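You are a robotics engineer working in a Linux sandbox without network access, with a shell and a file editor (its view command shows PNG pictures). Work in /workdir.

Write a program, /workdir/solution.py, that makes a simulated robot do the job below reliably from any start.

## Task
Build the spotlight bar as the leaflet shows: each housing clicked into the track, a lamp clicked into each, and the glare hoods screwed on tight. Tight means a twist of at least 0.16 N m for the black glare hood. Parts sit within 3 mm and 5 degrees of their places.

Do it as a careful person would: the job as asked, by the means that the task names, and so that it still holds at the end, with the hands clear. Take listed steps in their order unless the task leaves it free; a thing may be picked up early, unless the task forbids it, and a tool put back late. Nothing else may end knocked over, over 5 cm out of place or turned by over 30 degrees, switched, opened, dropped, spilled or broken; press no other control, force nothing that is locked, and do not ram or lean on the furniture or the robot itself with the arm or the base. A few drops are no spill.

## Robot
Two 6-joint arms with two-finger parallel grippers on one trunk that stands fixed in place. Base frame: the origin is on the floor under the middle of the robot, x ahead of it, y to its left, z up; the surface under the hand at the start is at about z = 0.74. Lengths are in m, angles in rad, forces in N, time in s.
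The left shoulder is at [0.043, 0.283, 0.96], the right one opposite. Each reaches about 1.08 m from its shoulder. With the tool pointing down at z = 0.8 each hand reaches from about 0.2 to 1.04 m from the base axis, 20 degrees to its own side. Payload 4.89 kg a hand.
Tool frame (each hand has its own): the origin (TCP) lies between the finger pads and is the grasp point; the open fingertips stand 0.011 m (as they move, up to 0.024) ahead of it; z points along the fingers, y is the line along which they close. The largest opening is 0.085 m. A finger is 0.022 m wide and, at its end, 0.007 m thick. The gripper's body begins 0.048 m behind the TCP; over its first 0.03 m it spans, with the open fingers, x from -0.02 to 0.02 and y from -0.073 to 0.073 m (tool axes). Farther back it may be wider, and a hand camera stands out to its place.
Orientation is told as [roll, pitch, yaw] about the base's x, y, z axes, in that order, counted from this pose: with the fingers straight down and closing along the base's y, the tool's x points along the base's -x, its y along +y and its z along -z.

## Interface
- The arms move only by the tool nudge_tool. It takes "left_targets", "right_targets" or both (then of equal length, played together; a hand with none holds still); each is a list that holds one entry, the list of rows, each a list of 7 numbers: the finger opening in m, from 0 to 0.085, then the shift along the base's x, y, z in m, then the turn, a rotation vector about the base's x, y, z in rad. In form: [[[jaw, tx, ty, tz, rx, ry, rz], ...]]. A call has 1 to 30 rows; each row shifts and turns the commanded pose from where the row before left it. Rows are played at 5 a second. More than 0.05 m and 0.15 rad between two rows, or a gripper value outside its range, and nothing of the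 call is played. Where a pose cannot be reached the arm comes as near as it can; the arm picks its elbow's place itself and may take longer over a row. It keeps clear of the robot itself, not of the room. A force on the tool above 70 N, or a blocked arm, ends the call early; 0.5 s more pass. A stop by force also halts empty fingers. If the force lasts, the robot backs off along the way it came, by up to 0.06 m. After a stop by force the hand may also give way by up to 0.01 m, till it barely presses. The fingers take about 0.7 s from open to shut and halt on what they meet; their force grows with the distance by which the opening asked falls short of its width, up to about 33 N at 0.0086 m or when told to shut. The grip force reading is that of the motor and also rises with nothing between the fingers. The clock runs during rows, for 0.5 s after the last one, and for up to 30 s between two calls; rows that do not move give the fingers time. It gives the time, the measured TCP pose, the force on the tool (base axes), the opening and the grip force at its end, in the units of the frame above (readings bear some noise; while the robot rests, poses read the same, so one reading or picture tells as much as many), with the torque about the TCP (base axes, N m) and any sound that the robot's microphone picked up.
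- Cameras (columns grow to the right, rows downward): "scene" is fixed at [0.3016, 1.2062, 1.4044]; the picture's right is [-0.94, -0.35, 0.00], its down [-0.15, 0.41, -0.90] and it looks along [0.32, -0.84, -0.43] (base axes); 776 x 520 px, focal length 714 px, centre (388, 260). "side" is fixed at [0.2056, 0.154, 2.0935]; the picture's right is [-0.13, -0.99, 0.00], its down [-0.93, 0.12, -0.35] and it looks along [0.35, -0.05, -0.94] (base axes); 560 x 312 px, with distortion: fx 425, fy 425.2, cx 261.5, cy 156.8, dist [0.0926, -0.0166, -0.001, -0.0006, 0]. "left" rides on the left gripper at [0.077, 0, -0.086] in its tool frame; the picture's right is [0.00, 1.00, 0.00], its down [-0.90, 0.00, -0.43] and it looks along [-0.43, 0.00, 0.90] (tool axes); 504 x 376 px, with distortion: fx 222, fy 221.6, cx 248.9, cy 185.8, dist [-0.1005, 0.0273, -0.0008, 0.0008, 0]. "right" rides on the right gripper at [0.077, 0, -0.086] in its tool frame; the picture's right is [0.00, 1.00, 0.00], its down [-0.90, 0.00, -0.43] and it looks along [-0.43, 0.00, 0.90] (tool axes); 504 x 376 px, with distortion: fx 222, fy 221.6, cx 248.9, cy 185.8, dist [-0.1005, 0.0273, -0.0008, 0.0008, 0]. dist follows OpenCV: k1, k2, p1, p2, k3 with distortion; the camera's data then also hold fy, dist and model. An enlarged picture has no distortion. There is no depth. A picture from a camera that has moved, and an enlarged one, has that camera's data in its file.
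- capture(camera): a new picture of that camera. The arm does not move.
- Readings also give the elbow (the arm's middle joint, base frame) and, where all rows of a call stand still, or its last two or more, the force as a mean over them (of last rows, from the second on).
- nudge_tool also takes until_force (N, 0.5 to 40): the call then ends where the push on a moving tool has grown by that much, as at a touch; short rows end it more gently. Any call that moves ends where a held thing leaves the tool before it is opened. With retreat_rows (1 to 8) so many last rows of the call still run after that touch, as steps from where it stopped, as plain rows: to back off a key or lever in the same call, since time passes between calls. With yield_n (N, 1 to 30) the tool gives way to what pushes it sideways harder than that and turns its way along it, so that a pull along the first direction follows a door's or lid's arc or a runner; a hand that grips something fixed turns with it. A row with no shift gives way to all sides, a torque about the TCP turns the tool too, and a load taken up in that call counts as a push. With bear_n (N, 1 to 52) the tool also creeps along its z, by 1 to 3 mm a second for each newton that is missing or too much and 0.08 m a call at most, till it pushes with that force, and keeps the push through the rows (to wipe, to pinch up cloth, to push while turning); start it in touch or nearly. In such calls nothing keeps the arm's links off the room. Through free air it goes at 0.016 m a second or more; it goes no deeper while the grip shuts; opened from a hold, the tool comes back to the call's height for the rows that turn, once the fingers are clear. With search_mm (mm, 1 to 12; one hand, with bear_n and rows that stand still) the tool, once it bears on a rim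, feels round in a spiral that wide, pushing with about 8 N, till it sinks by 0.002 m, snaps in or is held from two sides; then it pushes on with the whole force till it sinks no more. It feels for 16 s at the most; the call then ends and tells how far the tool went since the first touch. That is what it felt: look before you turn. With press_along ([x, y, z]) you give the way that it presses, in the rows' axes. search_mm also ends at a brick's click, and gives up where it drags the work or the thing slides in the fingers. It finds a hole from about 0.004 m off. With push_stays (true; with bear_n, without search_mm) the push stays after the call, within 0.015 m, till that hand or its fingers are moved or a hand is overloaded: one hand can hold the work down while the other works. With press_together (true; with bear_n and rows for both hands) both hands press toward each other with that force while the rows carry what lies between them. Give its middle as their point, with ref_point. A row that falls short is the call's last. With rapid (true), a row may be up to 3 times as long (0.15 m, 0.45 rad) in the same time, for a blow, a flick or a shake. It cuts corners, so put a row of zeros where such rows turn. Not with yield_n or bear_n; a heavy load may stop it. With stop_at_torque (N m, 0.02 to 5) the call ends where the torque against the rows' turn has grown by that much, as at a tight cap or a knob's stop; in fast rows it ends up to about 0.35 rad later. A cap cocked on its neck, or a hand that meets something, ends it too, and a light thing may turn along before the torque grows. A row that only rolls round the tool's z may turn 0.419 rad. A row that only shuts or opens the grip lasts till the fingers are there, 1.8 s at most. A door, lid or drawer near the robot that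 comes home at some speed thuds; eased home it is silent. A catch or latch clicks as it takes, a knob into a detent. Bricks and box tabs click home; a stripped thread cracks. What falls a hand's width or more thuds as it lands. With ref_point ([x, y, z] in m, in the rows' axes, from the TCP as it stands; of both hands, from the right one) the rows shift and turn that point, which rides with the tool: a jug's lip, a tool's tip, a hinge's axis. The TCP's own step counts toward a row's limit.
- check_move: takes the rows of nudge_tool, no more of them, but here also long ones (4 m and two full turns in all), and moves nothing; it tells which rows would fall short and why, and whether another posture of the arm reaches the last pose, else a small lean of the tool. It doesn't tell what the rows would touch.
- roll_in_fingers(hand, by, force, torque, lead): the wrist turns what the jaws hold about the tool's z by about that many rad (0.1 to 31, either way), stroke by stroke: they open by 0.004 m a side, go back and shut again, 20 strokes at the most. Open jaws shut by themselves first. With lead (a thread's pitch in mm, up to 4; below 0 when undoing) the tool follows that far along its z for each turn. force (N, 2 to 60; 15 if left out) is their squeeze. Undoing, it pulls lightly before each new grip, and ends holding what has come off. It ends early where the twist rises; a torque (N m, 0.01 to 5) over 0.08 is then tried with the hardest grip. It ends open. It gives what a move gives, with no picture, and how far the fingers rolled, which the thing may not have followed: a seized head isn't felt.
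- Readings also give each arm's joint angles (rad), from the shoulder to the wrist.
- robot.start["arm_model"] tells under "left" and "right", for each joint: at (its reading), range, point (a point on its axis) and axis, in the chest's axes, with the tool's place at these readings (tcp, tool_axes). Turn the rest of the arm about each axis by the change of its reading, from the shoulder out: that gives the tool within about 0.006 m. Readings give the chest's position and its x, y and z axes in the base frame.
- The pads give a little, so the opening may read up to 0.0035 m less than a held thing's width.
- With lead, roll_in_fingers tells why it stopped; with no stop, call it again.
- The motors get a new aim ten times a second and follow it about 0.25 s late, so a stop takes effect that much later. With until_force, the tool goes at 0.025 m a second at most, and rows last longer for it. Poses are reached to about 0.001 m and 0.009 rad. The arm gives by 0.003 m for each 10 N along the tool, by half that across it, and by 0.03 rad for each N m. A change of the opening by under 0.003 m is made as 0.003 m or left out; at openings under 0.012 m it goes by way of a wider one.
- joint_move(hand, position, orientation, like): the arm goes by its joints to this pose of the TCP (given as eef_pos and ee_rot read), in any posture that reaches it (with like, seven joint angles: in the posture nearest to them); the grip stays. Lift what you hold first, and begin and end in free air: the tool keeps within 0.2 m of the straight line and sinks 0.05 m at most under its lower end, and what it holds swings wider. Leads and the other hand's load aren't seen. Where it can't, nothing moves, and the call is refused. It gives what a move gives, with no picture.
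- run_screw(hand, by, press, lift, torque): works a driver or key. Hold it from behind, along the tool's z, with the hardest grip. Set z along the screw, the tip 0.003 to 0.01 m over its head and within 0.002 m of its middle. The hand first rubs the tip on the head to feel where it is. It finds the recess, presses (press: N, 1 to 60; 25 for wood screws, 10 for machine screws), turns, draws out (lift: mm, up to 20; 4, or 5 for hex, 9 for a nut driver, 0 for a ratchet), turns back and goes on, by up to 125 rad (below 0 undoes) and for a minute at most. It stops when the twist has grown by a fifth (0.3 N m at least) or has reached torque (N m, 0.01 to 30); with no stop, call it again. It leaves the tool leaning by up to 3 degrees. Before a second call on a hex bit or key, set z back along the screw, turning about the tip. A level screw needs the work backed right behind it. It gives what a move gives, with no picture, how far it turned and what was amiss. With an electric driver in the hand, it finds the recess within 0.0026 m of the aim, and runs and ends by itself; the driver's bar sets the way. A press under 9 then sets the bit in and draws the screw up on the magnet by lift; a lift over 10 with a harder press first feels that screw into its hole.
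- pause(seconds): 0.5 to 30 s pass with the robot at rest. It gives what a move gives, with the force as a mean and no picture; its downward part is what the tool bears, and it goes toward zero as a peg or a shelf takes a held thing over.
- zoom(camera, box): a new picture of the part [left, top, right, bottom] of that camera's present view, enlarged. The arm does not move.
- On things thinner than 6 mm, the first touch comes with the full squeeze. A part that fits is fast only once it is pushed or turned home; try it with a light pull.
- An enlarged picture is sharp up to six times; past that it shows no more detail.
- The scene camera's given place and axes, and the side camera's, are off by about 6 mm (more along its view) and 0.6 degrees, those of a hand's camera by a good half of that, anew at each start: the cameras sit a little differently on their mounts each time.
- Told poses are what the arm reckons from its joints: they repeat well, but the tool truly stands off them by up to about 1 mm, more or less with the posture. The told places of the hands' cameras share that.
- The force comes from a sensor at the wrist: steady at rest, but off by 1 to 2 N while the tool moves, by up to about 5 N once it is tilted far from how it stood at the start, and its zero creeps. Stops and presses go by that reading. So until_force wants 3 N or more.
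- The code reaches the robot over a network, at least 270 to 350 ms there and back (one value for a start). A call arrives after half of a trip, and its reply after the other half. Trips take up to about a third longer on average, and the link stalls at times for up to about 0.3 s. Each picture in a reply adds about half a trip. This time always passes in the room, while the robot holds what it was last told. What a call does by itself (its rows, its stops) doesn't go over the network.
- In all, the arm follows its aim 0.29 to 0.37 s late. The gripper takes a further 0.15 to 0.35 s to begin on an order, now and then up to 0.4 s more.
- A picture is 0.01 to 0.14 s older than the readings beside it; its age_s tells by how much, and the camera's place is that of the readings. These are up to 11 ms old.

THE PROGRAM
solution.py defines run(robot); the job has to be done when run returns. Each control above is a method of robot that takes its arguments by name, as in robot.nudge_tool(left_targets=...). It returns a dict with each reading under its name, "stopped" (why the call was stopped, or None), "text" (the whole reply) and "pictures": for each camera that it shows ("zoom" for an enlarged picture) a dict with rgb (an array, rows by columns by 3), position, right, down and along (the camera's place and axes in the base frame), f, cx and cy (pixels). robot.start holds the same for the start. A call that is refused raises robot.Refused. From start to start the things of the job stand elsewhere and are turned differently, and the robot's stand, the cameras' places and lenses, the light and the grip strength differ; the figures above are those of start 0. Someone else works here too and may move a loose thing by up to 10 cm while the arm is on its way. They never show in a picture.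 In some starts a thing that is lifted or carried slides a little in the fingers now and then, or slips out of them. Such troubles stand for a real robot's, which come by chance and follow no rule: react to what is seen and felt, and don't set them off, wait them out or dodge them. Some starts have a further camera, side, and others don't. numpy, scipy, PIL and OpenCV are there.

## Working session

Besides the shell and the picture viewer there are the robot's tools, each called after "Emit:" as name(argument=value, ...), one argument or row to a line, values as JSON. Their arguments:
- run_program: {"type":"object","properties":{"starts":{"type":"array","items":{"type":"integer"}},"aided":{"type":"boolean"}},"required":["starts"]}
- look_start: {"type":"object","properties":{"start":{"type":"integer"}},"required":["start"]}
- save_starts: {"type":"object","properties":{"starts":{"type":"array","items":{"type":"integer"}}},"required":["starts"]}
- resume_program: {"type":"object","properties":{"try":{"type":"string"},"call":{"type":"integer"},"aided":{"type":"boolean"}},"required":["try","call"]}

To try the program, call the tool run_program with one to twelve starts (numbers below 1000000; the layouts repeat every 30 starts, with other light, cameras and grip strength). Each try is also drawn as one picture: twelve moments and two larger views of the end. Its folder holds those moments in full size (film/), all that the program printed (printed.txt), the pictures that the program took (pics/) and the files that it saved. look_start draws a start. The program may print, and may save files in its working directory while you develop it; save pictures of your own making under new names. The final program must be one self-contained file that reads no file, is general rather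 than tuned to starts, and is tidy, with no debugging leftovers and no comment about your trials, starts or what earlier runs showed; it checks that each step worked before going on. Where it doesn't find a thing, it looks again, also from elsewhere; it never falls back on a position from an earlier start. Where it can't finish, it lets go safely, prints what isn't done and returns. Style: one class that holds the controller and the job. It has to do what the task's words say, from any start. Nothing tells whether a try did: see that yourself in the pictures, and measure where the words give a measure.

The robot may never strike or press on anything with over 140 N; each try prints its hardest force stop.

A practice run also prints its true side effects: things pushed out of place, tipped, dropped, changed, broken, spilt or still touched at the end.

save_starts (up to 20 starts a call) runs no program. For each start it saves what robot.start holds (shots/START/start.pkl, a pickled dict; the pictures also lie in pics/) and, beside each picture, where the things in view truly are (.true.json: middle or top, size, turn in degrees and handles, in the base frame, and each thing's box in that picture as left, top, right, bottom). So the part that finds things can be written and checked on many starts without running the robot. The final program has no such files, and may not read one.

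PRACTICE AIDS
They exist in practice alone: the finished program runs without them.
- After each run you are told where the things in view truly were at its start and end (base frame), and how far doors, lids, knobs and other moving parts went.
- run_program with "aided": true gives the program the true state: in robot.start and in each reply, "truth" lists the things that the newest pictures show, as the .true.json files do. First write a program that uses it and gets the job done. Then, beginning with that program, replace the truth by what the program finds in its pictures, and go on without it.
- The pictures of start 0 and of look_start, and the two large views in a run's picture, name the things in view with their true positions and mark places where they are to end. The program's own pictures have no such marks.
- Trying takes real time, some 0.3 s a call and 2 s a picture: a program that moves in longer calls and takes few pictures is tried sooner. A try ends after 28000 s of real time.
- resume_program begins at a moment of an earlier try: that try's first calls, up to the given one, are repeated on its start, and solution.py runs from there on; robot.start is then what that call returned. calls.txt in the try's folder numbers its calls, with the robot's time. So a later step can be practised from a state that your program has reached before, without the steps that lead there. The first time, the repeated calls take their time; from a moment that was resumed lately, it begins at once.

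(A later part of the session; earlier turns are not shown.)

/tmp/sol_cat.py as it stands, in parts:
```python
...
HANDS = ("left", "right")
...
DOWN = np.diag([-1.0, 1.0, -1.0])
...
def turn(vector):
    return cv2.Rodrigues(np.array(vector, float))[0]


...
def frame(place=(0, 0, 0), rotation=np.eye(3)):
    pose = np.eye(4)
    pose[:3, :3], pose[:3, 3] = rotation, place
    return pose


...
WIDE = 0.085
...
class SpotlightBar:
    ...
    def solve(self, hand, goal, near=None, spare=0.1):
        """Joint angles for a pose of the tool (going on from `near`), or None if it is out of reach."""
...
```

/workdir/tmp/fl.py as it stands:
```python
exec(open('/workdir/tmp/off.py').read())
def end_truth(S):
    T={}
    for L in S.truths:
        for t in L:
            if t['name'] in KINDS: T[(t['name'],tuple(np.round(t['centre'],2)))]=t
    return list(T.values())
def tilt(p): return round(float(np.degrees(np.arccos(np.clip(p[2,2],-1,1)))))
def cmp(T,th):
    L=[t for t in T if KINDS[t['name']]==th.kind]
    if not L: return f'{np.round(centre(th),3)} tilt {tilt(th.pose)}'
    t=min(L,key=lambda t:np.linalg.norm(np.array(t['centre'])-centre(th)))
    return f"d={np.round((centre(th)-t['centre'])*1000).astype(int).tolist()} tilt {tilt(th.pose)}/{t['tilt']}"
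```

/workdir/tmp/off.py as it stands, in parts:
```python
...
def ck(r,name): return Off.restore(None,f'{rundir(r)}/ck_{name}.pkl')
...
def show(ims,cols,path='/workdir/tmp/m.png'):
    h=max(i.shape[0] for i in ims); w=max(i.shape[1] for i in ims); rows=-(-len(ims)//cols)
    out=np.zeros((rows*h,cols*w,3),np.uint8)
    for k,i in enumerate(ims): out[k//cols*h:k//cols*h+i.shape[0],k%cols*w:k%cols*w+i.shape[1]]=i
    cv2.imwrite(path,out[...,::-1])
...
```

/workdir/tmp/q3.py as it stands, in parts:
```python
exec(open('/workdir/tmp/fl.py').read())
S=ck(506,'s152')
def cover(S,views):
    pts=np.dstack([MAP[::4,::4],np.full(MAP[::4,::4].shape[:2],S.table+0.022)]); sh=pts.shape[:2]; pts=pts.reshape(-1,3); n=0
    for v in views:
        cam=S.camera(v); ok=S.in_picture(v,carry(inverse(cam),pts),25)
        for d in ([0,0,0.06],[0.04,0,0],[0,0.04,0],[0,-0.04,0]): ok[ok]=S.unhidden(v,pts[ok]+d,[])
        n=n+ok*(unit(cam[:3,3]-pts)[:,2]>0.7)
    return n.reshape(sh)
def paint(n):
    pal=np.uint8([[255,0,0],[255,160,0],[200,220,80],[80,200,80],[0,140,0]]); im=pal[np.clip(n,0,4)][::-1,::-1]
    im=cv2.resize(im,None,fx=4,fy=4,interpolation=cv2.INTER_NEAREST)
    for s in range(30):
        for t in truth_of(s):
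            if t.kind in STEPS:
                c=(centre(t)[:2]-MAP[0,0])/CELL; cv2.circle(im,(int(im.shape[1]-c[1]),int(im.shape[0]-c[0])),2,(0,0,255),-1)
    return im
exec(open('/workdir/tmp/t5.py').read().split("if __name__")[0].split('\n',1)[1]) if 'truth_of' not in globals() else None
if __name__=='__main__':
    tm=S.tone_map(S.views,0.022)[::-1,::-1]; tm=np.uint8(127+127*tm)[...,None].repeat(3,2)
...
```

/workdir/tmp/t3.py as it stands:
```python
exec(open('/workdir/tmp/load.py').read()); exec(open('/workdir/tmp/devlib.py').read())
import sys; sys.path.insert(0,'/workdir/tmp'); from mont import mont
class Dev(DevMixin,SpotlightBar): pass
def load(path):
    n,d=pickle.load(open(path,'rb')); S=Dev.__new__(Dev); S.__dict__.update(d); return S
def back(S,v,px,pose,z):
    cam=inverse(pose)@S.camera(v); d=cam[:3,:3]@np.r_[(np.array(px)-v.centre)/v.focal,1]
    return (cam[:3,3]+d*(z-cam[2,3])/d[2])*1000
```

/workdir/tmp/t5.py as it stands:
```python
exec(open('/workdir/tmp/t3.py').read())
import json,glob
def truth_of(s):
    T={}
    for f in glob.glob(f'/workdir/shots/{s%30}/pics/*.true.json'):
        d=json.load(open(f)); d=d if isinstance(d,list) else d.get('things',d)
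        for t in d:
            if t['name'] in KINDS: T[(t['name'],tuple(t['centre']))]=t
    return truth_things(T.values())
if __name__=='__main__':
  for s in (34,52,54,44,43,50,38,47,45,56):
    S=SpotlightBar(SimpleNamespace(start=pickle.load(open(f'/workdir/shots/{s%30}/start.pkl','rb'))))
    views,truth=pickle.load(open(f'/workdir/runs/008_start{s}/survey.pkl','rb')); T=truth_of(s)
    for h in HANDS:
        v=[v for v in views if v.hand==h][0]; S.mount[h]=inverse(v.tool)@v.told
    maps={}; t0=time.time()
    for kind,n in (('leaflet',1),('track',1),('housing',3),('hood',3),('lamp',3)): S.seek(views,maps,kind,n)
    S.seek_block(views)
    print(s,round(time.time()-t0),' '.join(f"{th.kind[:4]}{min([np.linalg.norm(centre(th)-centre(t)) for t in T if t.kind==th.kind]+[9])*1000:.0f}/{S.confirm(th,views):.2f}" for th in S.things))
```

View /workdir/tmp/m.png

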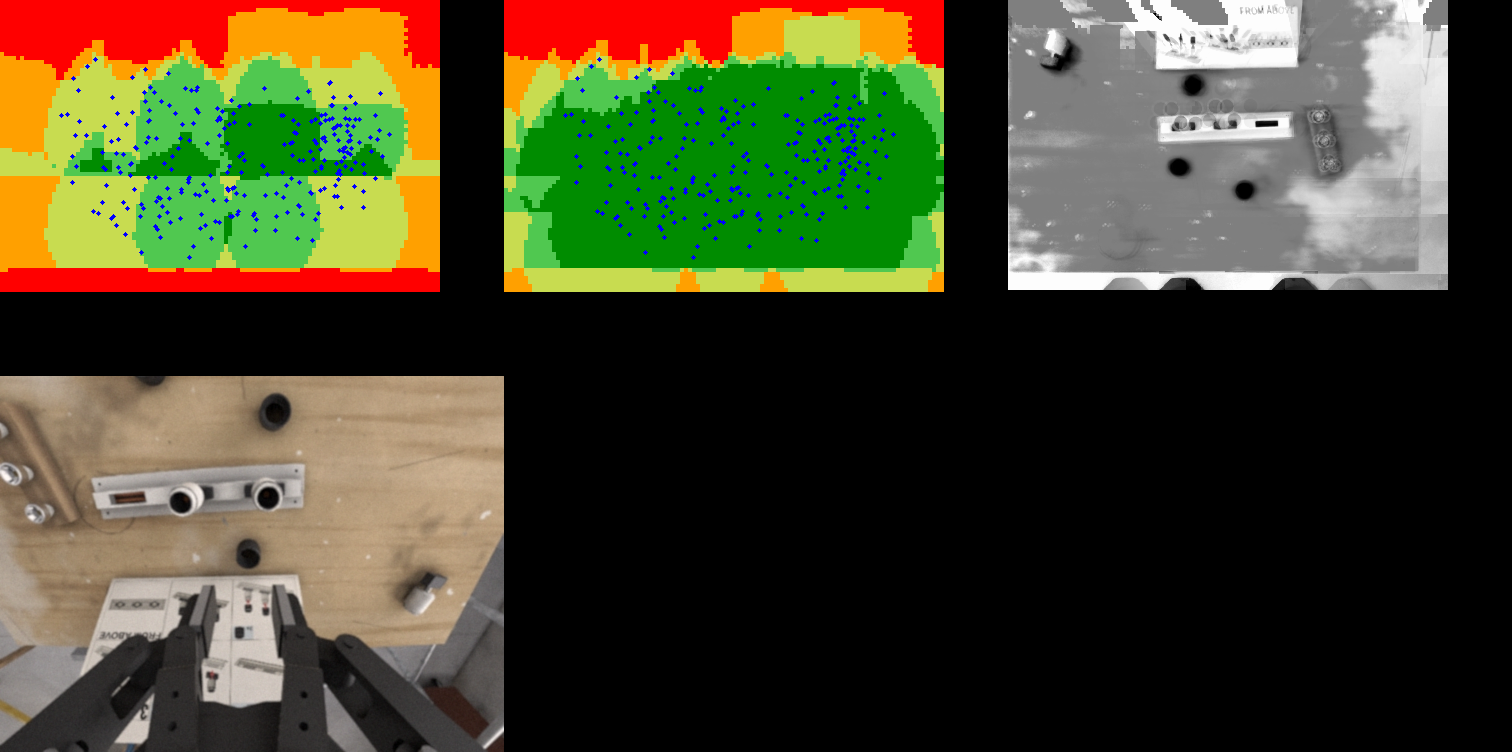

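```bash
cd /workdir; cat > tmp/q4.py <<'EOF'
exec(open('/workdir/tmp/q3.py').read().split("if __name__=='__main__'")[0].replace("exec(open('/workdir/tmp/t5.py')","#"))
exec(open('/workdir/tmp/t5.py').read().split("if __name__")[0]); exec(open('/workdir/tmp/fl.py').read())
S=ck(506,'s152')
def mk(spec):
    out=[]
    for hand,side in zip(HANDS,(1,-1)):
        for x,y,h,tilt,yaw in spec:
            v=SimpleNamespace(**vars(S.lenses[hand])); v.opening=WIDE
            v.tool=frame((x,side*y,S.table+h),turn(Z*yaw*side)@turn(-Y*tilt)@DOWN)
            ok=S.solve(hand,v.tool) is not None
            if not ok: print('no',hand,x,y)
            else: out.append(v)
    return out
ims=[]
for spec in ([(0.76,0.52,0.34,0.45,0),(0.8,0.3,0.34,0.45,0),(0.8,0.05,0.34,0.45,0)],
             [(0.78,0.58,0.34,0.45,0),(0.82,0.42,0.34,0.45,0),(0.8,0.15,0.34,0.45,0)],
             [(0.8,0.6,0.34,0.35,0),(0.85,0.42,0.34,0.35,0),(0.85,0.18,0.34,0.35,0)],
             [(0.82,0.58,0.34,0.4,0),(0.88,0.38,0.34,0.4,0)],
             ):
    vs=mk(spec); ims.append(paint(cover(S,S.views+vs))); ims.append(paint(cover(S,vs)))
show(ims,4)
EOF
python3 tmp/q4.py
```

```text
(no output)
```

View /workdir/tmp/m.png

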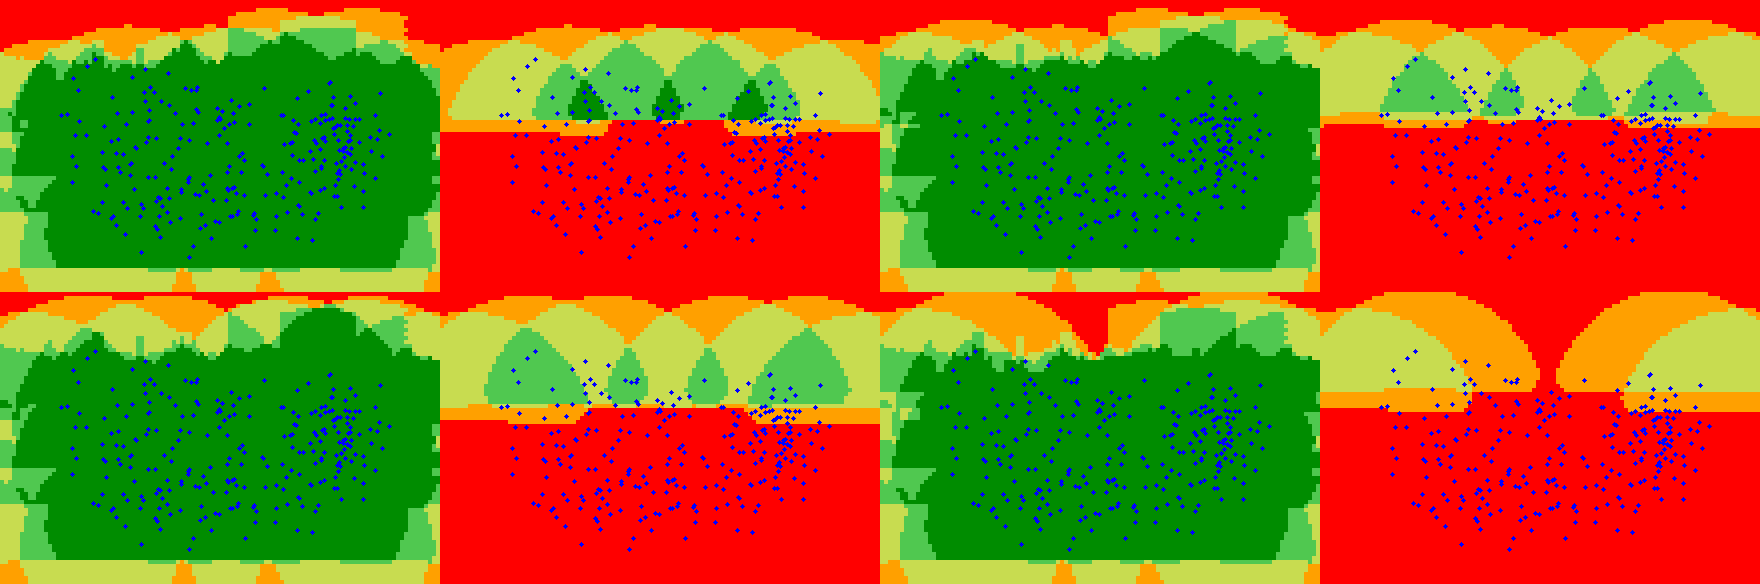

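```bash
cd /workdir && ls && cat mk.sh && wc -l src/*.py
```

```text
__pycache__
lib0.py
mk.sh
pics
runs
shots
solution.py
src
src_ctx3
src_ctx4
src_ctx5
src_ctx6
src_ctx7a
start0
tmp
#!/bin/sh
# mk.sh [tail-files]: build solution.py from src (plus the development harness and tails)
cd /workdir
if [ -n "$1" ]; then cat src/*.py tmp/devlib.py "$@" > solution.py; else cat src/*.py > solution.py; fi
python3 -m py_compile solution.py
  136 src/a_head.py
  241 src/b_parts.py
  320 src/c_motion.py
  160 src/d_vision.py
  308 src/e_find.py
  166 src/f_plan.py
  447 src/g_job.py
 1778 total
```

```bash
cd /workdir && cat src/a_head.py src/b_parts.py src/c_motion.py
```

```text
"""Builds the spotlight bar: three housings into the track, a lamp into each, three hoods on top."""
import contextlib
import functools
import itertools
from types import SimpleNamespace

import cv2
import numpy as np
from scipy import ndimage, optimize
from scipy.spatial.transform import Rotation

MM = 0.001
HANDS = ("left", "right")
X, Y, Z = np.eye(3)
DOWN = np.diag([-1.0, 1.0, -1.0])


def unit(v):
    v = np.asarray(v, float)
    return v / np.maximum(np.linalg.norm(v, axis=-1, keepdims=True), 1e-12)


def turn(vector):
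    return cv2.Rodrigues(np.array(vector, float))[0]


def turn_vector(rotation):
    return Rotation.from_matrix(rotation).as_rotvec()


def frame(place=(0, 0, 0), rotation=np.eye(3)):
    pose = np.eye(4)
    pose[:3, :3], pose[:3, 3] = rotation, place
    return pose


def inverse(pose):
    return frame(-pose[:3, :3].T @ pose[:3, 3], pose[:3, :3].T)


def carry(pose, points):
    return np.asarray(points) @ pose[:3, :3].T + pose[:3, 3]


def shifted(pose, by):
    return frame(pose[:3, 3] + by, pose[:3, :3])


def straightened(pose):
    """The pose without the rounding errors that its axes have gathered."""
    return frame(pose[:3, 3], Rotation.from_matrix(pose[:3, :3]).as_matrix())


def spun(pose, angle):
    return pose @ frame(rotation=turn(Z * angle))


def angle_between(a, b):
    return np.arccos(np.clip((np.sum(a[:3, :3] * b[:3, :3]) - 1) / 2, -1, 1))


def wrap(angle):
    return (angle + np.pi) % (2 * np.pi) - np.pi


def to_box(points, low, high):
    """Signed distance from points to a box whose corners are given in mm."""
    low, high = np.multiply(low, MM), np.multiply(high, MM)
    q = np.abs(points - (low + high) / 2) - (high - low) / 2
    return np.linalg.norm(np.maximum(q, 0), axis=-1) + np.minimum(q.max(-1), 0)


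def to_drum(points, radius, low, high):
    """Signed distance from points to a cylinder round z whose measures are given in mm."""
    out = np.hypot(points[..., 0], points[..., 1]) - radius * MM
    up = np.abs(points[..., 2] - (low + high) / 2 * MM) - (high - low) / 2 * MM
    return np.hypot(np.maximum(out, 0), np.maximum(up, 0)) + np.minimum(np.maximum(out, up), 0)


# An edge sample is a row of: point, tangent, the normals of its two faces, rounding radius, how
# it shows, tone (+1 where the part is the brighter side, -1 the darker, 0 either) and colour.
# It shows as an outline, or else where the cosine of the view onto its first face is at least so much.
OUTLINE, FACE, HEAD_ON = 0.0, 0.15, 0.6
RED, GREEN, BLUE, COOL = range(4)
CHANNELS = np.float32([[1, 0, 0, -0.9], [0, 1, 0, 0], [0, 0, 1, 1.5]])


def edge_rows(points, tangents, first, second, radius, *traits):
    count = len(points)
    columns = [np.broadcast_to(v, (count, 3)) for v in (points * MM, tangents, first, second)]
    return np.hstack(columns + [np.tile([radius * MM, *traits], (count, 1))])


def straight_edge(a, b, count, first, second, *traits, radius=0.0):
    a, b = np.array(a, float), np.array(b, float)
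    points = a + np.outer((np.arange(count) + 1.0) / (count + 1), b - a)
    return edge_rows(points, unit(b - a), first, second, radius, *traits)


def round_edge(radius, z, count, first, second, *traits, middle=(0, 0)):
    """A circle round z; the normals of its faces are given as (outward, upward)."""
    angle = np.arange(count) * 2 * np.pi / count
    out = np.outer(np.cos(angle), X) + np.outer(np.sin(angle), Y)
    normals = [unit(out * n[0] + Z * n[1]) for n in (first, second)]
    return edge_rows(out * radius + [*middle, z], np.cross(Z, out), *normals, 0.0, *traits)


def barrel_edges(low, high, count, *traits):
    """The sides of a cylinder or cone round z whose ends are given as (radius, z)."""
    edges, half = [], np.pi / 48
    slope = (low[0] - high[0]) / (high[1] - low[1])
    for angle in np.arange(48) * 2 * half:
        first, out, second = (turn(Z * (angle + aside)) @ X for aside in (-half, 0, half))
        edges.append(straight_edge(out * low[0] + Z * low[1], out * high[0] + Z * high[1], count,
                                   unit(first + Z * slope), unit(second + Z * slope), OUTLINE, *traits))
    return edges


def flat_edges(middle, half, counts, *traits):
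    """The border of a level rectangle."""
    edges = []
    for (out, along, count), side in itertools.product(((Y, X, counts[0]), (X, Y, counts[1])), (-1, 1)):
        centre = middle + side * out * [*half, 0]
        reach = along * [*half, 0]
        edges.append(straight_edge(centre - reach, centre + reach, count, Z, side * out, FACE, *traits))
    return edges


def box_edges(middle, half, counts, rounding, *traits):
    edges, half = [], np.array(half, float)
    for i, s, t in itertools.product(range(3), (-1, 1), (-1, 1)):
        along, first, second = np.roll(np.eye(3), -i, axis=0) * [[1], [s], [t]]
        centre = middle + (first + second) * (half - rounding)
        edges.append(straight_edge(centre - along * half, centre + along * half, counts[i], first, second,
                                   OUTLINE, *traits, radius=rounding))
    return edges


# The parts, in mm. Each has its origin in the middle of its underside and its z upward as built.
SEAT_PITCH = 125
HOLE_PITCH = 68
SLOT_FLOOR = 8
RAIL_TOP = 26


def track_edges():
    edges = box_edges(np.array([0, 0, 2.0]), (200, 40, 2), (50, 10, 0), 0.3, 1, BLUE)
    for x in (-SEAT_PITCH, 0, SEAT_PITCH):
        edges += flat_edges(np.array([x, 0, RAIL_TOP]), (35.5, 10.35), (16, 6), -1, GREEN)
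        for y in (-5.5, 5.5):
            edges += flat_edges(np.array([x, y, SLOT_FLOOR + 0.2]), (35.5, 1.65), (8, 0), 1, RED)
    for middle in itertools.product((-186, 186), (-28, 28)):
        edges.append(round_edge(2.2, 4, 8, (0, 1), (1, 0), FACE, -1, GREEN, middle=middle))
    return edges


def track_distance(points):
    pitch = SEAT_PITCH * MM
    in_seat = points - X * pitch * np.clip(np.round(points[..., :1] / pitch), -1, 1)
    rail = np.maximum(to_box(points, (-190, -14.5, 0), (190, 14.5, RAIL_TOP)),
                      -to_box(in_seat, (-35.5, -10.4, SLOT_FLOOR), (35.5, 10.4, 99)))
    return np.minimum(rail, to_box(points, (-200, -40, -9), (200, 40, 4)))


def foot_edges():
    return box_edges(np.array([0, 0, 15.0]), (34.95, 10, 15), (20, 8, 10), 1.3, -1, GREEN)


def housing_edges():
    return (foot_edges() + barrel_edges((22.57, 48), (22.57, 90), 16, 1, BLUE)
            + [round_edge(22.55, 47.5, 40, (1, 0), (1, -1), OUTLINE, 1, BLUE),
               round_edge(18.7, 43.9, 40, (1, -1), (0, -1), OUTLINE, 1, BLUE),
               round_edge(18.55, 104, 40, (1, 1), (0, 1), OUTLINE, 1, BLUE),
               round_edge(16.25, 104, 48, (0, 1), (1, 0), FACE, -1, GREEN)])


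def housing_distance(points):
    return np.minimum.reduce([to_box(points, (-35, -10, 0), (35, 10, 30)), to_drum(points, 6, 30, 44),
                              to_drum(points, 22.5, 47.5, 92), to_drum(points, 19, 44, 103.5)])


def lamp_edges():
    return (barrel_edges((8, 1), (8, 12), 4, 1, COOL) + barrel_edges((8, 12), (17.2, 32), 8, 1, COOL)
            + [round_edge(17.45, 45.5, 48, (0, 1), (1, 0), HEAD_ON, 1, COOL),
               round_edge(17.3, 32, 32, (0, -1), (1, 0), HEAD_ON, 1, COOL),
               round_edge(8, 0.5, 24, (1, 0), (0, -1), OUTLINE, 1, COOL),
               round_edge(4.85, 36, 16, (0, 1), (1, 0), HEAD_ON, -1, BLUE)])


def held_lamp_edges():
    return (barrel_edges((8, 1), (8, 12), 6, 0, BLUE) + barrel_edges((8, 12), (17.2, 32), 10, 0, BLUE)
            + [round_edge(17.45, 45.5, 48, (0, 1), (1, 0), FACE, 0, BLUE),
               round_edge(14.4, 46.5, 32, (0, 1), (1, 0), FACE, 0, BLUE),
               round_edge(4.85, 36, 24, (0, 1), (1, 0), HEAD_ON, 0, RED),
               round_edge(17.45, 32, 48, (1, 0), (0, -1), OUTLINE, 0, BLUE),
               round_edge(8, 1, 48, (1, 0), (0, -1), OUTLINE, 0, BLUE)])


def lamp_distance(points):
    radius = np.interp(points[..., 2] / MM, (12, 32), (8, 17.3))
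    return np.maximum(to_drum(points, radius, 0, 46), -to_drum(points, 14.4, 35, 60))


def hood_edges():
    return (barrel_edges((24, 26), (24, 44), 8, -1, GREEN) + barrel_edges((24.5, 6), (24.5, 20), 6, -1, GREEN)
            + [round_edge(24, 44, 56, (1, 0), (0, 1), OUTLINE, -1, GREEN),
               round_edge(24, 0, 56, (1, 0), (0, -1), OUTLINE, -1, GREEN)])


def held_hood_edges():
    return barrel_edges((24.5, 3), (24.5, 16), 6, -1, GREEN) + hood_edges()[-2:] + [
        round_edge(20.9, 45, 56, (0, 1), (-1, 0), OUTLINE, 0, GREEN)]


def hood_distance(points):
    return to_drum(points, 24, 0, 44.5)


LEAN = frame((0, 0, 5 * MM), turn(Y * np.pi / 6))


def leaflet_edges():
    foot, top = carry(LEAN, [(0, 0, 0), (0, 0, 0.3)]) / MM
    face, _, up = LEAN[:3, :3].T * [[-1], [1], [1]]
    half = 210 * Y
    return ([straight_edge(foot - half, foot + half, 30, face, -up, FACE, 1, BLUE),
             straight_edge(top - half, top + half, 30, face, up, FACE, 1, GREEN)]
            + [straight_edge(foot + s * half, top + s * half, 30, face, s * Y, FACE, 1, BLUE) for s in (-1, 1)])


def leaflet_distance(points):
    return to_box(carry(inverse(LEAN), points), (0, -210, 0), (130, 210, 300))


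def block_distance(points):
    return to_box(points, (-100, -30, 0), (100, 30, 34))


def block_edges():
    return flat_edges(np.array([0, 0, 34.0]), (100, 30), (30, 10), -1, RED)


def track_tone(points):
    return np.select([points[..., 2] > 0.02, np.abs(points[..., 1]) < 0.011], [1, -1], 0.3)


def housing_tone(points):
    in_mouth = (points[..., 2] > 0.1) & (np.hypot(points[..., 0], points[..., 1]) < 0.016)
    return np.select([in_mouth, points[..., 2] < 0.032, points[..., 2] < 0.044], [-1, -1, 0], 1)


def lamp_tone(points):
    return np.select([points[..., 2] < 0.032, points[..., 2] > 0.045, np.hypot(points[..., 0], points[..., 1]) < 0.016],
                     [1, 0.8, 0.4], 0.3)


def leaflet_tone(points):
    return np.where(points[..., 0] < 0.025, 1, np.nan)


def part(edges, distance, tone, middle, span, rests, **measures):
    """A ball of radius `span` round `middle` holds the part. Each of its `rests` is a way to stand or lie:
    its tilt in degrees, the height of its middle and the height at which its outline shows."""
    poses = [frame(Z * height * MM, turn(X * np.radians(tilt))) @ frame(-np.multiply(middle, MM))
             for tilt, height, _ in rests]
    return SimpleNamespace(edges=np.vstack(edges), distance=distance, middle=np.multiply(middle, MM), span=span * MM,
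                           tone=tone if callable(tone) else lambda points: np.full(points.shape[:-1], tone),
                           rests=[(pose, rest[2] * MM) for pose, rest in zip(poses, rests)],
                           **{name: value * MM for name, value in measures.items()})


# The fingers take a part by its `radius`, `bite` behind their tips at the height `grip` and keep above `floor`.
# `home` is its height over the table once it is built in. It meets its seat `entry` above that and slides in
# freely as far as `catch` above it.
PARTS = {
    "track": part(track_edges(), track_distance, track_tone, (0, 0, 13), 206, [(0, 13, 22)]),
    "leaflet": part(leaflet_edges(), leaflet_distance, leaflet_tone, (10, 0, 22), 345, [(0, 22, 22)]),
    "housing": part(housing_edges(), housing_distance, housing_tone, (0, 0, 52), 64,
                    [(90, 22.5, 22), (0, 52, 104), (180, 52, 104)],
                    length=104, radius=22.5, grip=66, bite=14.5, floor=0, home=SLOT_FLOOR, entry=18, catch=1.3),
    "lamp": part(lamp_edges(), lamp_distance, lamp_tone, (0, 0, 23), 30,
                 [(0, 42, 65), (73.5, 14.2, 22), (180, 23.5, 22), (0, 23, 46)],
                 length=46.5, radius=17.4, grip=42.5, bite=8, floor=34.5, home=81, entry=31, catch=1.3),
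    "hood": part(hood_edges(), hood_distance, -1.0, (0, 0, 22.5), 34, [(0, 22.5, 22), (90, 24.5, 22)],
                 length=45, radius=24.4, grip=30, bite=13, floor=12, home=100.5, entry=27, catch=4.4),
    "block": part(block_edges(), block_distance, -0.2, (0, 0, 17), 106, [(0, 17, 22)]),
}
STEPS = ("housing", "lamp", "hood")

# The parts with the edges that show clearly between the fingers.
HELD_SHAPES = {kind: SimpleNamespace(**{**vars(PARTS[kind]), "edges": np.vstack(edges)})
               for kind, edges in zip(STEPS, (foot_edges(), held_lamp_edges(), held_hood_edges()))}

# The hood's thread: its length as an angle, its lead per rad, the twist (N m) to which it is tightened,
# and the number of ribs round it.
THREAD = 18.5
LEAD = 1.5 * MM / (2 * np.pi)
TIGHT = 0.235
RIBS = 36


class Thing:
    """A thing on the table or in a hand."""

    def __init__(self, kind, pose):
        self.kind, self.shape, self.pose, self.in_hand = kind, PARTS[kind], pose, None
        self.troubles, self.turned = 0, 0.0


def centre(thing):
    return carry(thing.pose, thing.shape.middle)


def distance(thing, points):
    return thing.shape.distance(carry(inverse(thing.pose), points))


def tipped(thing, vector):
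    """A thing's pose once it is turned about its middle by a vector in its own frame."""
    return thing.pose @ frame(thing.shape.middle, turn(vector)) @ frame(-thing.shape.middle)


@functools.cache
def skin(kind):
    """Points spread over a part's surface, counted from its middle, with their normals and tones."""
    shape = PARTS[kind]
    span = np.linspace(-shape.span, shape.span, 13)
    points = shape.middle + np.reshape(np.meshgrid(span, span, span), (3, -1)).T @ turn((0.3, 0.5, 0.2))
    points = points[np.abs(shape.distance(points)) < shape.span / 12]
    normals = unit(np.transpose([shape.distance(points + step) - shape.distance(points - step) for step in np.eye(3) * MM]))
    points -= normals * shape.distance(points)[:, None]
    return points - shape.middle, normals, shape.tone(points)


def surface(thing):
    return carry(thing.pose, thing.shape.middle + skin(thing.kind)[0])


# The map of the table on which things are sought.
CELL = 0.003
SURE = 0.83
FOUND = 0.7
LIKELY = 0.6
SPOTS = np.array(sorted(itertools.product(np.arange(-4, 5) * 0.09, repeat=2), key=np.linalg.norm))[:49]
SURVEY = (((0.5, 0.4), (0.5, 0.13), (0.78, 0.13), (0.78, 0.4)),
          ((0.42, 0.5), (0.42, 0.25), (0.5, 0.0), (0.66, 0.05), (0.66, 0.27), (0.8, 0.27), (0.66, 0.52)))
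MAP = np.stack(np.meshgrid(np.arange(0.27, 1.14, CELL), np.arange(-0.63, 0.69, CELL), indexing="ij"), -1)

# The gripper, in the tool's frame.
WIDE = 0.085
CAMERA_PLACE = np.array([0.077, 0.0, -0.086])
CAMERA_AXIS = unit([-0.43, 0.0, 0.903])


def fingertip(opening):
    """How far the fingertips stand ahead of the TCP at this opening."""
    return np.sqrt(0.057 ** 2 - (opening / 2 - 0.006) ** 2) - 0.0327


def gripper_distance(points, opening):
    points = np.stack([points[..., 0], np.abs(points[..., 1]), points[..., 2]], -1)
    half, tip = opening / 2 / MM, fingertip(opening) / MM
    return np.minimum.reduce([to_box(points, (-12, half - 1, tip - 42), (12, half + 15, tip + 1)),
                              to_box(points, (-21, half - 4, tip - 56), (21, half + 35, tip - 35)),
< truncated lines 365-393 >
...2.0), (1, 0.785), (1, -2.36), (1.5, 2.36), (0, 0.0)]


class Trouble(Exception):
    """A step didn't go as planned."""


class SpotlightBar:
    """The controller and the job."""

    def __init__(self, robot):
        self.robot = robot
        self.now = dict(robot.start)
        self.arms = {hand: self.read_arm(robot.start["arm_model"][hand]) for hand in HANDS}
        self.held = dict.fromkeys(HANDS)
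        self.jaw = dict.fromkeys(HANDS, WIDE)
        self.lenses = {hand: self.view(hand, robot.start["pictures"][hand]) for hand in HANDS}
        self.mount = {hand: self.read_mount(hand) for hand in HANDS}
        self.table = TABLE
        self.track = Thing("track", frame())
        self.bar_known = False
        self.things = [self.track]
        self.seats = [[], [], []]
        self.fast = set()
        self.calibrated = set()
        self.last_seen, self.slipped = {}, set()
        self.random = np.random.default_rng(0)
        self.attempt, self.failed = None, []
        self.sounds = ""

    # ------------------------------------------------------------------ the things

    def known(self, kind):
        return [thing for thing in self.things if thing.kind == kind]

    def built(self):
        """The track and what is built into it."""
        return [self.track, *itertools.chain(*self.seats)]

    def loose(self, *kinds):
        return [thing for thing in self.things if thing.kind in kinds and thing not in self.built()]

    def missing(self, kind):
        in_hands = [load for load in self.held.values() if load and load.kind == kind]
        return (3 if kind in STEPS else 1) - len(self.known(kind) + in_hands)

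    def others(self, thing):
        return [other for other in self.things if other not in self.group(thing)]

    def group(self, thing):
        """What moves along with a thing."""
        return self.built() if thing is self.track else [thing]

    def put(self, thing, pose):
        """Notes a thing's new pose."""
        change = pose @ inverse(thing.pose)
        for member in self.group(thing):
            member.pose = straightened(change @ member.pose)

    def forget(self, thing):
        """Strikes a thing off the known ones and notes where to begin looking for it."""
        self.things.remove(thing)
        self.last_seen[thing.kind] = centre(thing)[:2]

    def home(self, kind, seat):
        """The pose that a part is to have in a seat."""
        return self.track.pose @ frame(((seat - 1) * SEAT_PITCH * MM, 0, PARTS[kind].home))

    def on_seat(self, kind, seat):
        """The pose of a part that lies loose in a seat."""
        return shifted(self.home(kind, seat), Z * PARTS[kind].catch)

    def open_seats(self, kind):
        """The seats that are ready for a part of this kind."""
        return [seat for seat, parts in enumerate(self.seats) if len(parts) == STEPS.index(kind) and self.fast.issuperset(parts)]

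    # ------------------------------------------------------------------ the arms

    def read_arm(self, model):
        chest = frame(self.now["chest position"], np.transpose(self.now["chest axes"]))
        at, limits, points, axes = (np.array(model[key])[TURNING] for key in ("at", "range", "point", "axis"))
        tool = frame(model["tcp"], Rotation.from_matrix(np.transpose(model["tool_axes"])).as_matrix())
        return SimpleNamespace(at=at, limits=limits, points=carry(chest, points),
                               axes=unit(axes) @ chest[:3, :3].T, tool=chest @ tool)

    def read_mount(self, hand):
        """The camera's pose in the tool's frame, as told."""
        picture = self.now["pictures"][hand]
        axes = Rotation.from_matrix(np.transpose([picture["right"], picture["down"], picture["along"]]))
        return inverse(self.tool(hand)) @ frame(picture["position"], axes.as_matrix())

    def tool(self, hand):
        rotation = Rotation.from_euler("xyz", self.now[hand + "_ee_rot"]).as_matrix() @ DOWN
        return frame(self.now[hand + "_eef_pos"], rotation)

    def joints(self, hand):
        return np.array(self.now[hand + "_joint angles"])[TURNING]

    def force(self, hand):
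        return np.array(self.now[hand + "_contact_force"])

    def width(self, hand):
        return self.now[hand + "_width"]

    def is_holding(self, hand, thing):
        return abs(self.width(hand) - 2 * thing.shape.radius + 0.001) < 0.003

    def chain(self, hand, joints):
        """The joints' places and axes and the tool's pose at these angles."""
        arm, rotation, shift = self.arms[hand], np.eye(3), np.zeros(3)
        points, axes = np.empty((6, 3)), np.empty((6, 3))
        for i, angle in enumerate(joints - arm.at):
            points[i], axes[i] = rotation @ arm.points[i] + shift, rotation @ arm.axes[i]
            rotation = rotation @ turn(arm.axes[i] * angle)
            shift = points[i] - rotation @ arm.points[i]
        return points, axes, frame(shift, rotation) @ arm.tool

    def solve(self, hand, goal, near=None, spare=0.1):
        """Joint angles for a pose of the tool (going on from `near`), or None if it is out of reach."""
        arm = self.arms[hand]
        joints = np.array(arm.at if near is None else near)
        for _ in range(30):
            points, axes, tool = self.chain(hand, joints)
            lean = np.cross(tool[:3, 2], goal[:3, 2])
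            across = turn(lean) @ tool[:3, 0]
            roll = np.arctan2(np.cross(across, goal[:3, 0]) @ goal[:3, 2], across @ goal[:3, 0])
            error = np.concatenate([goal[:3, 3] - tool[:3, 3], 0.3 * lean])
            if np.abs(error).max() < 3e-4 and abs(roll) < 3e-3:
                break
            jacobian = np.hstack([np.cross(axes, tool[:3, 3] - points), 0.3 * axes]).T
            step = np.linalg.solve(jacobian.T @ jacobian + 2e-4 * np.eye(6), jacobian.T @ error)
            joints += step * min(1, 0.5 / max(np.abs(step).max(), 1e-9))
            joints[5] += roll * np.sign(axes[5] @ tool[:3, 2])
            if joints[2] < 0.05:
                return None
        else:
            return None
        if near is None:
            joints[5] = wrap(joints[5])
        inside = (joints > arm.limits[:, 0] + spare).all() and (joints < arm.limits[:, 1] - spare).all()
        return joints if inside and joints[2] > 3.5 * spare and abs(np.cos(joints[4])) < 0.93 else None

    def arm_balls(self, hand, joints):
        points, axes, tool = self.chain(hand, joints)
        place, ahead = tool[:3, 3], tool[:3, 2]
        wrist = place - 0.242 * ahead
        links = ((points[2], points[3], 6, 0.05), (points[3], points[4], 3, 0.055),
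                 (points[4] + 0.2 * (points[4] - wrist), wrist, 3, 0.055),
                 (wrist - 0.02 * ahead, place - 0.15 * ahead, 4, 0.047))
        return np.vstack([np.c_[np.linspace(a, b, count), np.full(count, radius)] for a, b, count, radius in links])

    def balls(self, hand, pose, joints, opening):
        gripper = gripper_balls(opening)
        return np.vstack([np.c_[carry(pose, gripper[:, :3]), gripper[:, 3]], self.arm_balls(hand, joints)])

    def gap(self, balls, ignore=()):
        """The least distance from these balls to the things on the table."""
        least = 0.1
        for thing in self.things:
            near = balls[np.linalg.norm(balls[:, :3] - centre(thing), axis=1) < balls[:, 3] + thing.shape.span + least]
            if len(near) and thing not in ignore:
                least = min(least, (distance(thing, near[:, :3]) - near[:, 3]).min())
        return least

    def clearance(self, hand, pose, joints, opening, ignore=()):
        """How far the arm keeps from the things; the fingers alone may come close to the table."""
        balls = self.balls(hand, pose, joints, opening)
        above = balls[:, 2] - balls[:, 3] - self.table
        return min(self.gap(balls, ignore), (above + np.where(balls[:, 3] < 0.008, 0.02, -0.005)).min())

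    def gap_between_arms(self, hand, pose, joints):
        other = self.other(hand)
        mine = self.balls(hand, pose, joints, WIDE)
        its = self.balls(other, self.tool(other), self.joints(other), WIDE)
        return (np.linalg.norm(mine[:, None, :3] - its[:, :3], axis=2) - mine[:, 3:] - its[:, 3]).min()

    @staticmethod
    def other(hand):
        return HANDS[1 - HANDS.index(hand)]

    # ------------------------------------------------------------------ moving

    def note(self, reply):
        self.now.update({key: value for key, value in reply.items() if key != "pictures"})
        self.sounds += "".join(line for line in reply["text"].splitlines() if line.startswith("heard"))
        return reply

    def has_clicked(self):
        return "snap" in self.sounds or "click" in self.sounds

    def play(self, hand, steps, **options):
        """Plays steps (shift and turn vector) in one call; tells whether it ran without a stop."""
        rows = [[float(self.jaw[hand]), *map(float, step)] for step in steps]
        reply = self.note(self.robot.nudge_tool(**{hand + "_targets": [rows]}, **options))
        if (load := self.held[hand]) and not self.is_holding(hand, load):
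            self.held[hand], self.last_seen[load.kind] = None, self.tool(hand)[:2, 3]
            self.slipped.add(load.kind)
            raise Trouble(f"the {load.kind} has slipped out of the fingers")
        return not reply["stopped"]

    def rest(self, hand, rows=3, **options):
        return self.play(hand, np.zeros((rows, 6)), **options)

    def set_jaw(self, hand, opening):
        self.jaw[hand] = opening
        self.rest(hand, 1)

    def is_at(self, hand, goal, within=0.005):
        off = inverse(goal) @ self.tool(hand)
        return np.linalg.norm(off[:3, 3]) < within and np.linalg.norm(turn_vector(off[:3, :3])) < 8 * within

    @staticmethod
    def steps(poses):
        return [[*(b[:3, 3] - a[:3, 3]), *turn_vector(b[:3, :3] @ a[:3, :3].T)] for a, b in zip(poses, poses[1:])]

    def follow(self, hand, poses, **options):
        """Moves the tool through poses a row apart; tells whether it got to the last one."""
        poses = list(poses) + [poses[-1]] * 2
        for first in range(0, len(poses), 30):
            stretch = [self.tool(hand)] + poses[first:first + 30]
            if not self.play(hand, self.steps(stretch), **options) or not self.is_at(hand, stretch[-1], 0.008):
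                return False
        return True

    @staticmethod
    def line(start, goal, stride=0.035, roll=0.0):
        """Poses from start to goal; the roll about the tool's z is the one nearest to `roll`."""
        lean = np.cross(start[:3, 2], goal[:3, 2])
        lean = unit(lean) * np.arctan2(np.linalg.norm(lean), start[:3, 2] @ goal[:3, 2])
        rest = (turn(lean) @ start[:3, :3]).T @ goal[:3, :3]
        roll += wrap(np.arctan2(rest[1, 0], rest[0, 0]) - roll)
        way = goal[:3, 3] - start[:3, 3]
        count = int(max(np.linalg.norm(way) / stride, np.hypot(np.linalg.norm(lean), roll) / 0.125)) + 1
        return [frame(start[:3, 3] + way * t, turn(lean * t) @ start[:3, :3] @ turn(Z * roll * t))
                for t in np.arange(1, count + 1) / count]

    def slide(self, hand, goal, stride=0.02, **options):
        return self.follow(hand, self.line(self.tool(hand), goal, stride), **options)

    def rise(self, hand, by, stride=0.02):
        return self.slide(hand, shifted(self.tool(hand), Z * by), stride)

    def load_balls(self, hand, pose):
        """Balls that cover what the hand holds."""
        load = self.held[hand]
        shape = load.shape
        radius = 0.038 if load.kind == "housing" else shape.radius + 0.004
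        places = carry(pose @ load.in_hand, np.outer([0.2, 0.5, 0.8], Z * shape.length))
        return np.c_[places, np.full(3, radius)]

    def room(self, hand, pose, joints):
        """How much room the arm and its load have at a pose on their way."""
        room = min(self.clearance(hand, pose, joints, self.width(hand)), self.gap_between_arms(hand, pose, joints) - 0.03)
        if self.held[hand]:
            balls = self.load_balls(hand, pose)
            room = min(room, self.gap(balls), (balls[:, 2] - balls[:, 3]).min() - self.table - 0.015)
        return room

    def route(self, hand, stops, margin):
        """The poses of a way through these stops if it is clear by this margin and within reach, else None."""
        pose, joints, poses = self.tool(hand), self.joints(hand), []
        ends = [self.solve(hand, stop, spare=0.04) for stop in stops]
        if any(end is None for end in ends):
            return None
        needed = min(margin, self.room(hand, pose, joints), self.room(hand, stops[-1], ends[-1])) - 0.002
        for stop, end in zip(stops, ends):
            points, axes, tool = self.chain(hand, joints)
            roll = (end[5] - joints[5]) * axes[5] @ tool[:3, 2] - (end[0] - joints[0]) * axes[0, 2]
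            for pose in self.line(pose, stop, roll=roll):
                joints = self.solve(hand, pose, joints, spare=0.02)
                if joints is None or self.room(hand, pose, joints) < needed:
                    return None
                poses.append(pose)
        return poses

    def lifted(self, hand, pose, height):
        """A pose at this height over the given one, drawn in as far as the arm's reach asks; or None."""
        inward = unit((self.arms[hand].points[0] - pose[:3, 3]) * [1, 1, 0])
        poses = (shifted(pose, Z * (height - pose[2, 3]) + inward * back) for back in (0, 0.03, 0.06, 0.1, 0.15))
        if pose[2, 3] < height - 0.01:
            return next((pose for pose in poses if self.solve(hand, pose, spare=0.09) is not None), None)
        return None

    def travel(self, hand, goal):
        """Goes to a pose by a way that keeps clear of everything known, and low if the hand carries a part.
        Tells whether it got there."""
        if self.is_at(hand, goal, 0.002):
            return True
        start = self.tool(hand)
        ways = [[]] if np.linalg.norm(goal[:3, 3] - start[:3, 3]) < 0.05 else []
        heights = self.table + np.array([0.12, 0.16, 0.22, 0.3] if self.held[hand] else [0.22, 0.16, 0.3])
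        for detour, height in itertools.product(((), (0,), (1,), (0, 1), (2,)), heights):
            up = [self.lifted(hand, pose, height) for pose in (start, goal)]
            inward = [frame((0.55, 0.7 * pose[1, 3] + 0.3 * PARKED[hand][1, 3], height + 0.03), rotation)
                      for pose, rotation in ((start, start[:3, :3]), (goal, goal[:3, :3]), (start, DOWN))]
            ways.append([stop for stop in (up[0], *(inward[i] for i in detour), up[1]) if stop is not None])
        for margin, way in itertools.product((0.025, 0.007), ways):
            if poses := self.route(hand, way + [goal], margin):
                return self.follow(hand, poses)
        return False

    def make_way(self, hand):
        """Takes the other hand out of this one's way."""
        other = self.other(hand)
        return self.travel(other, PARKED[other])
```

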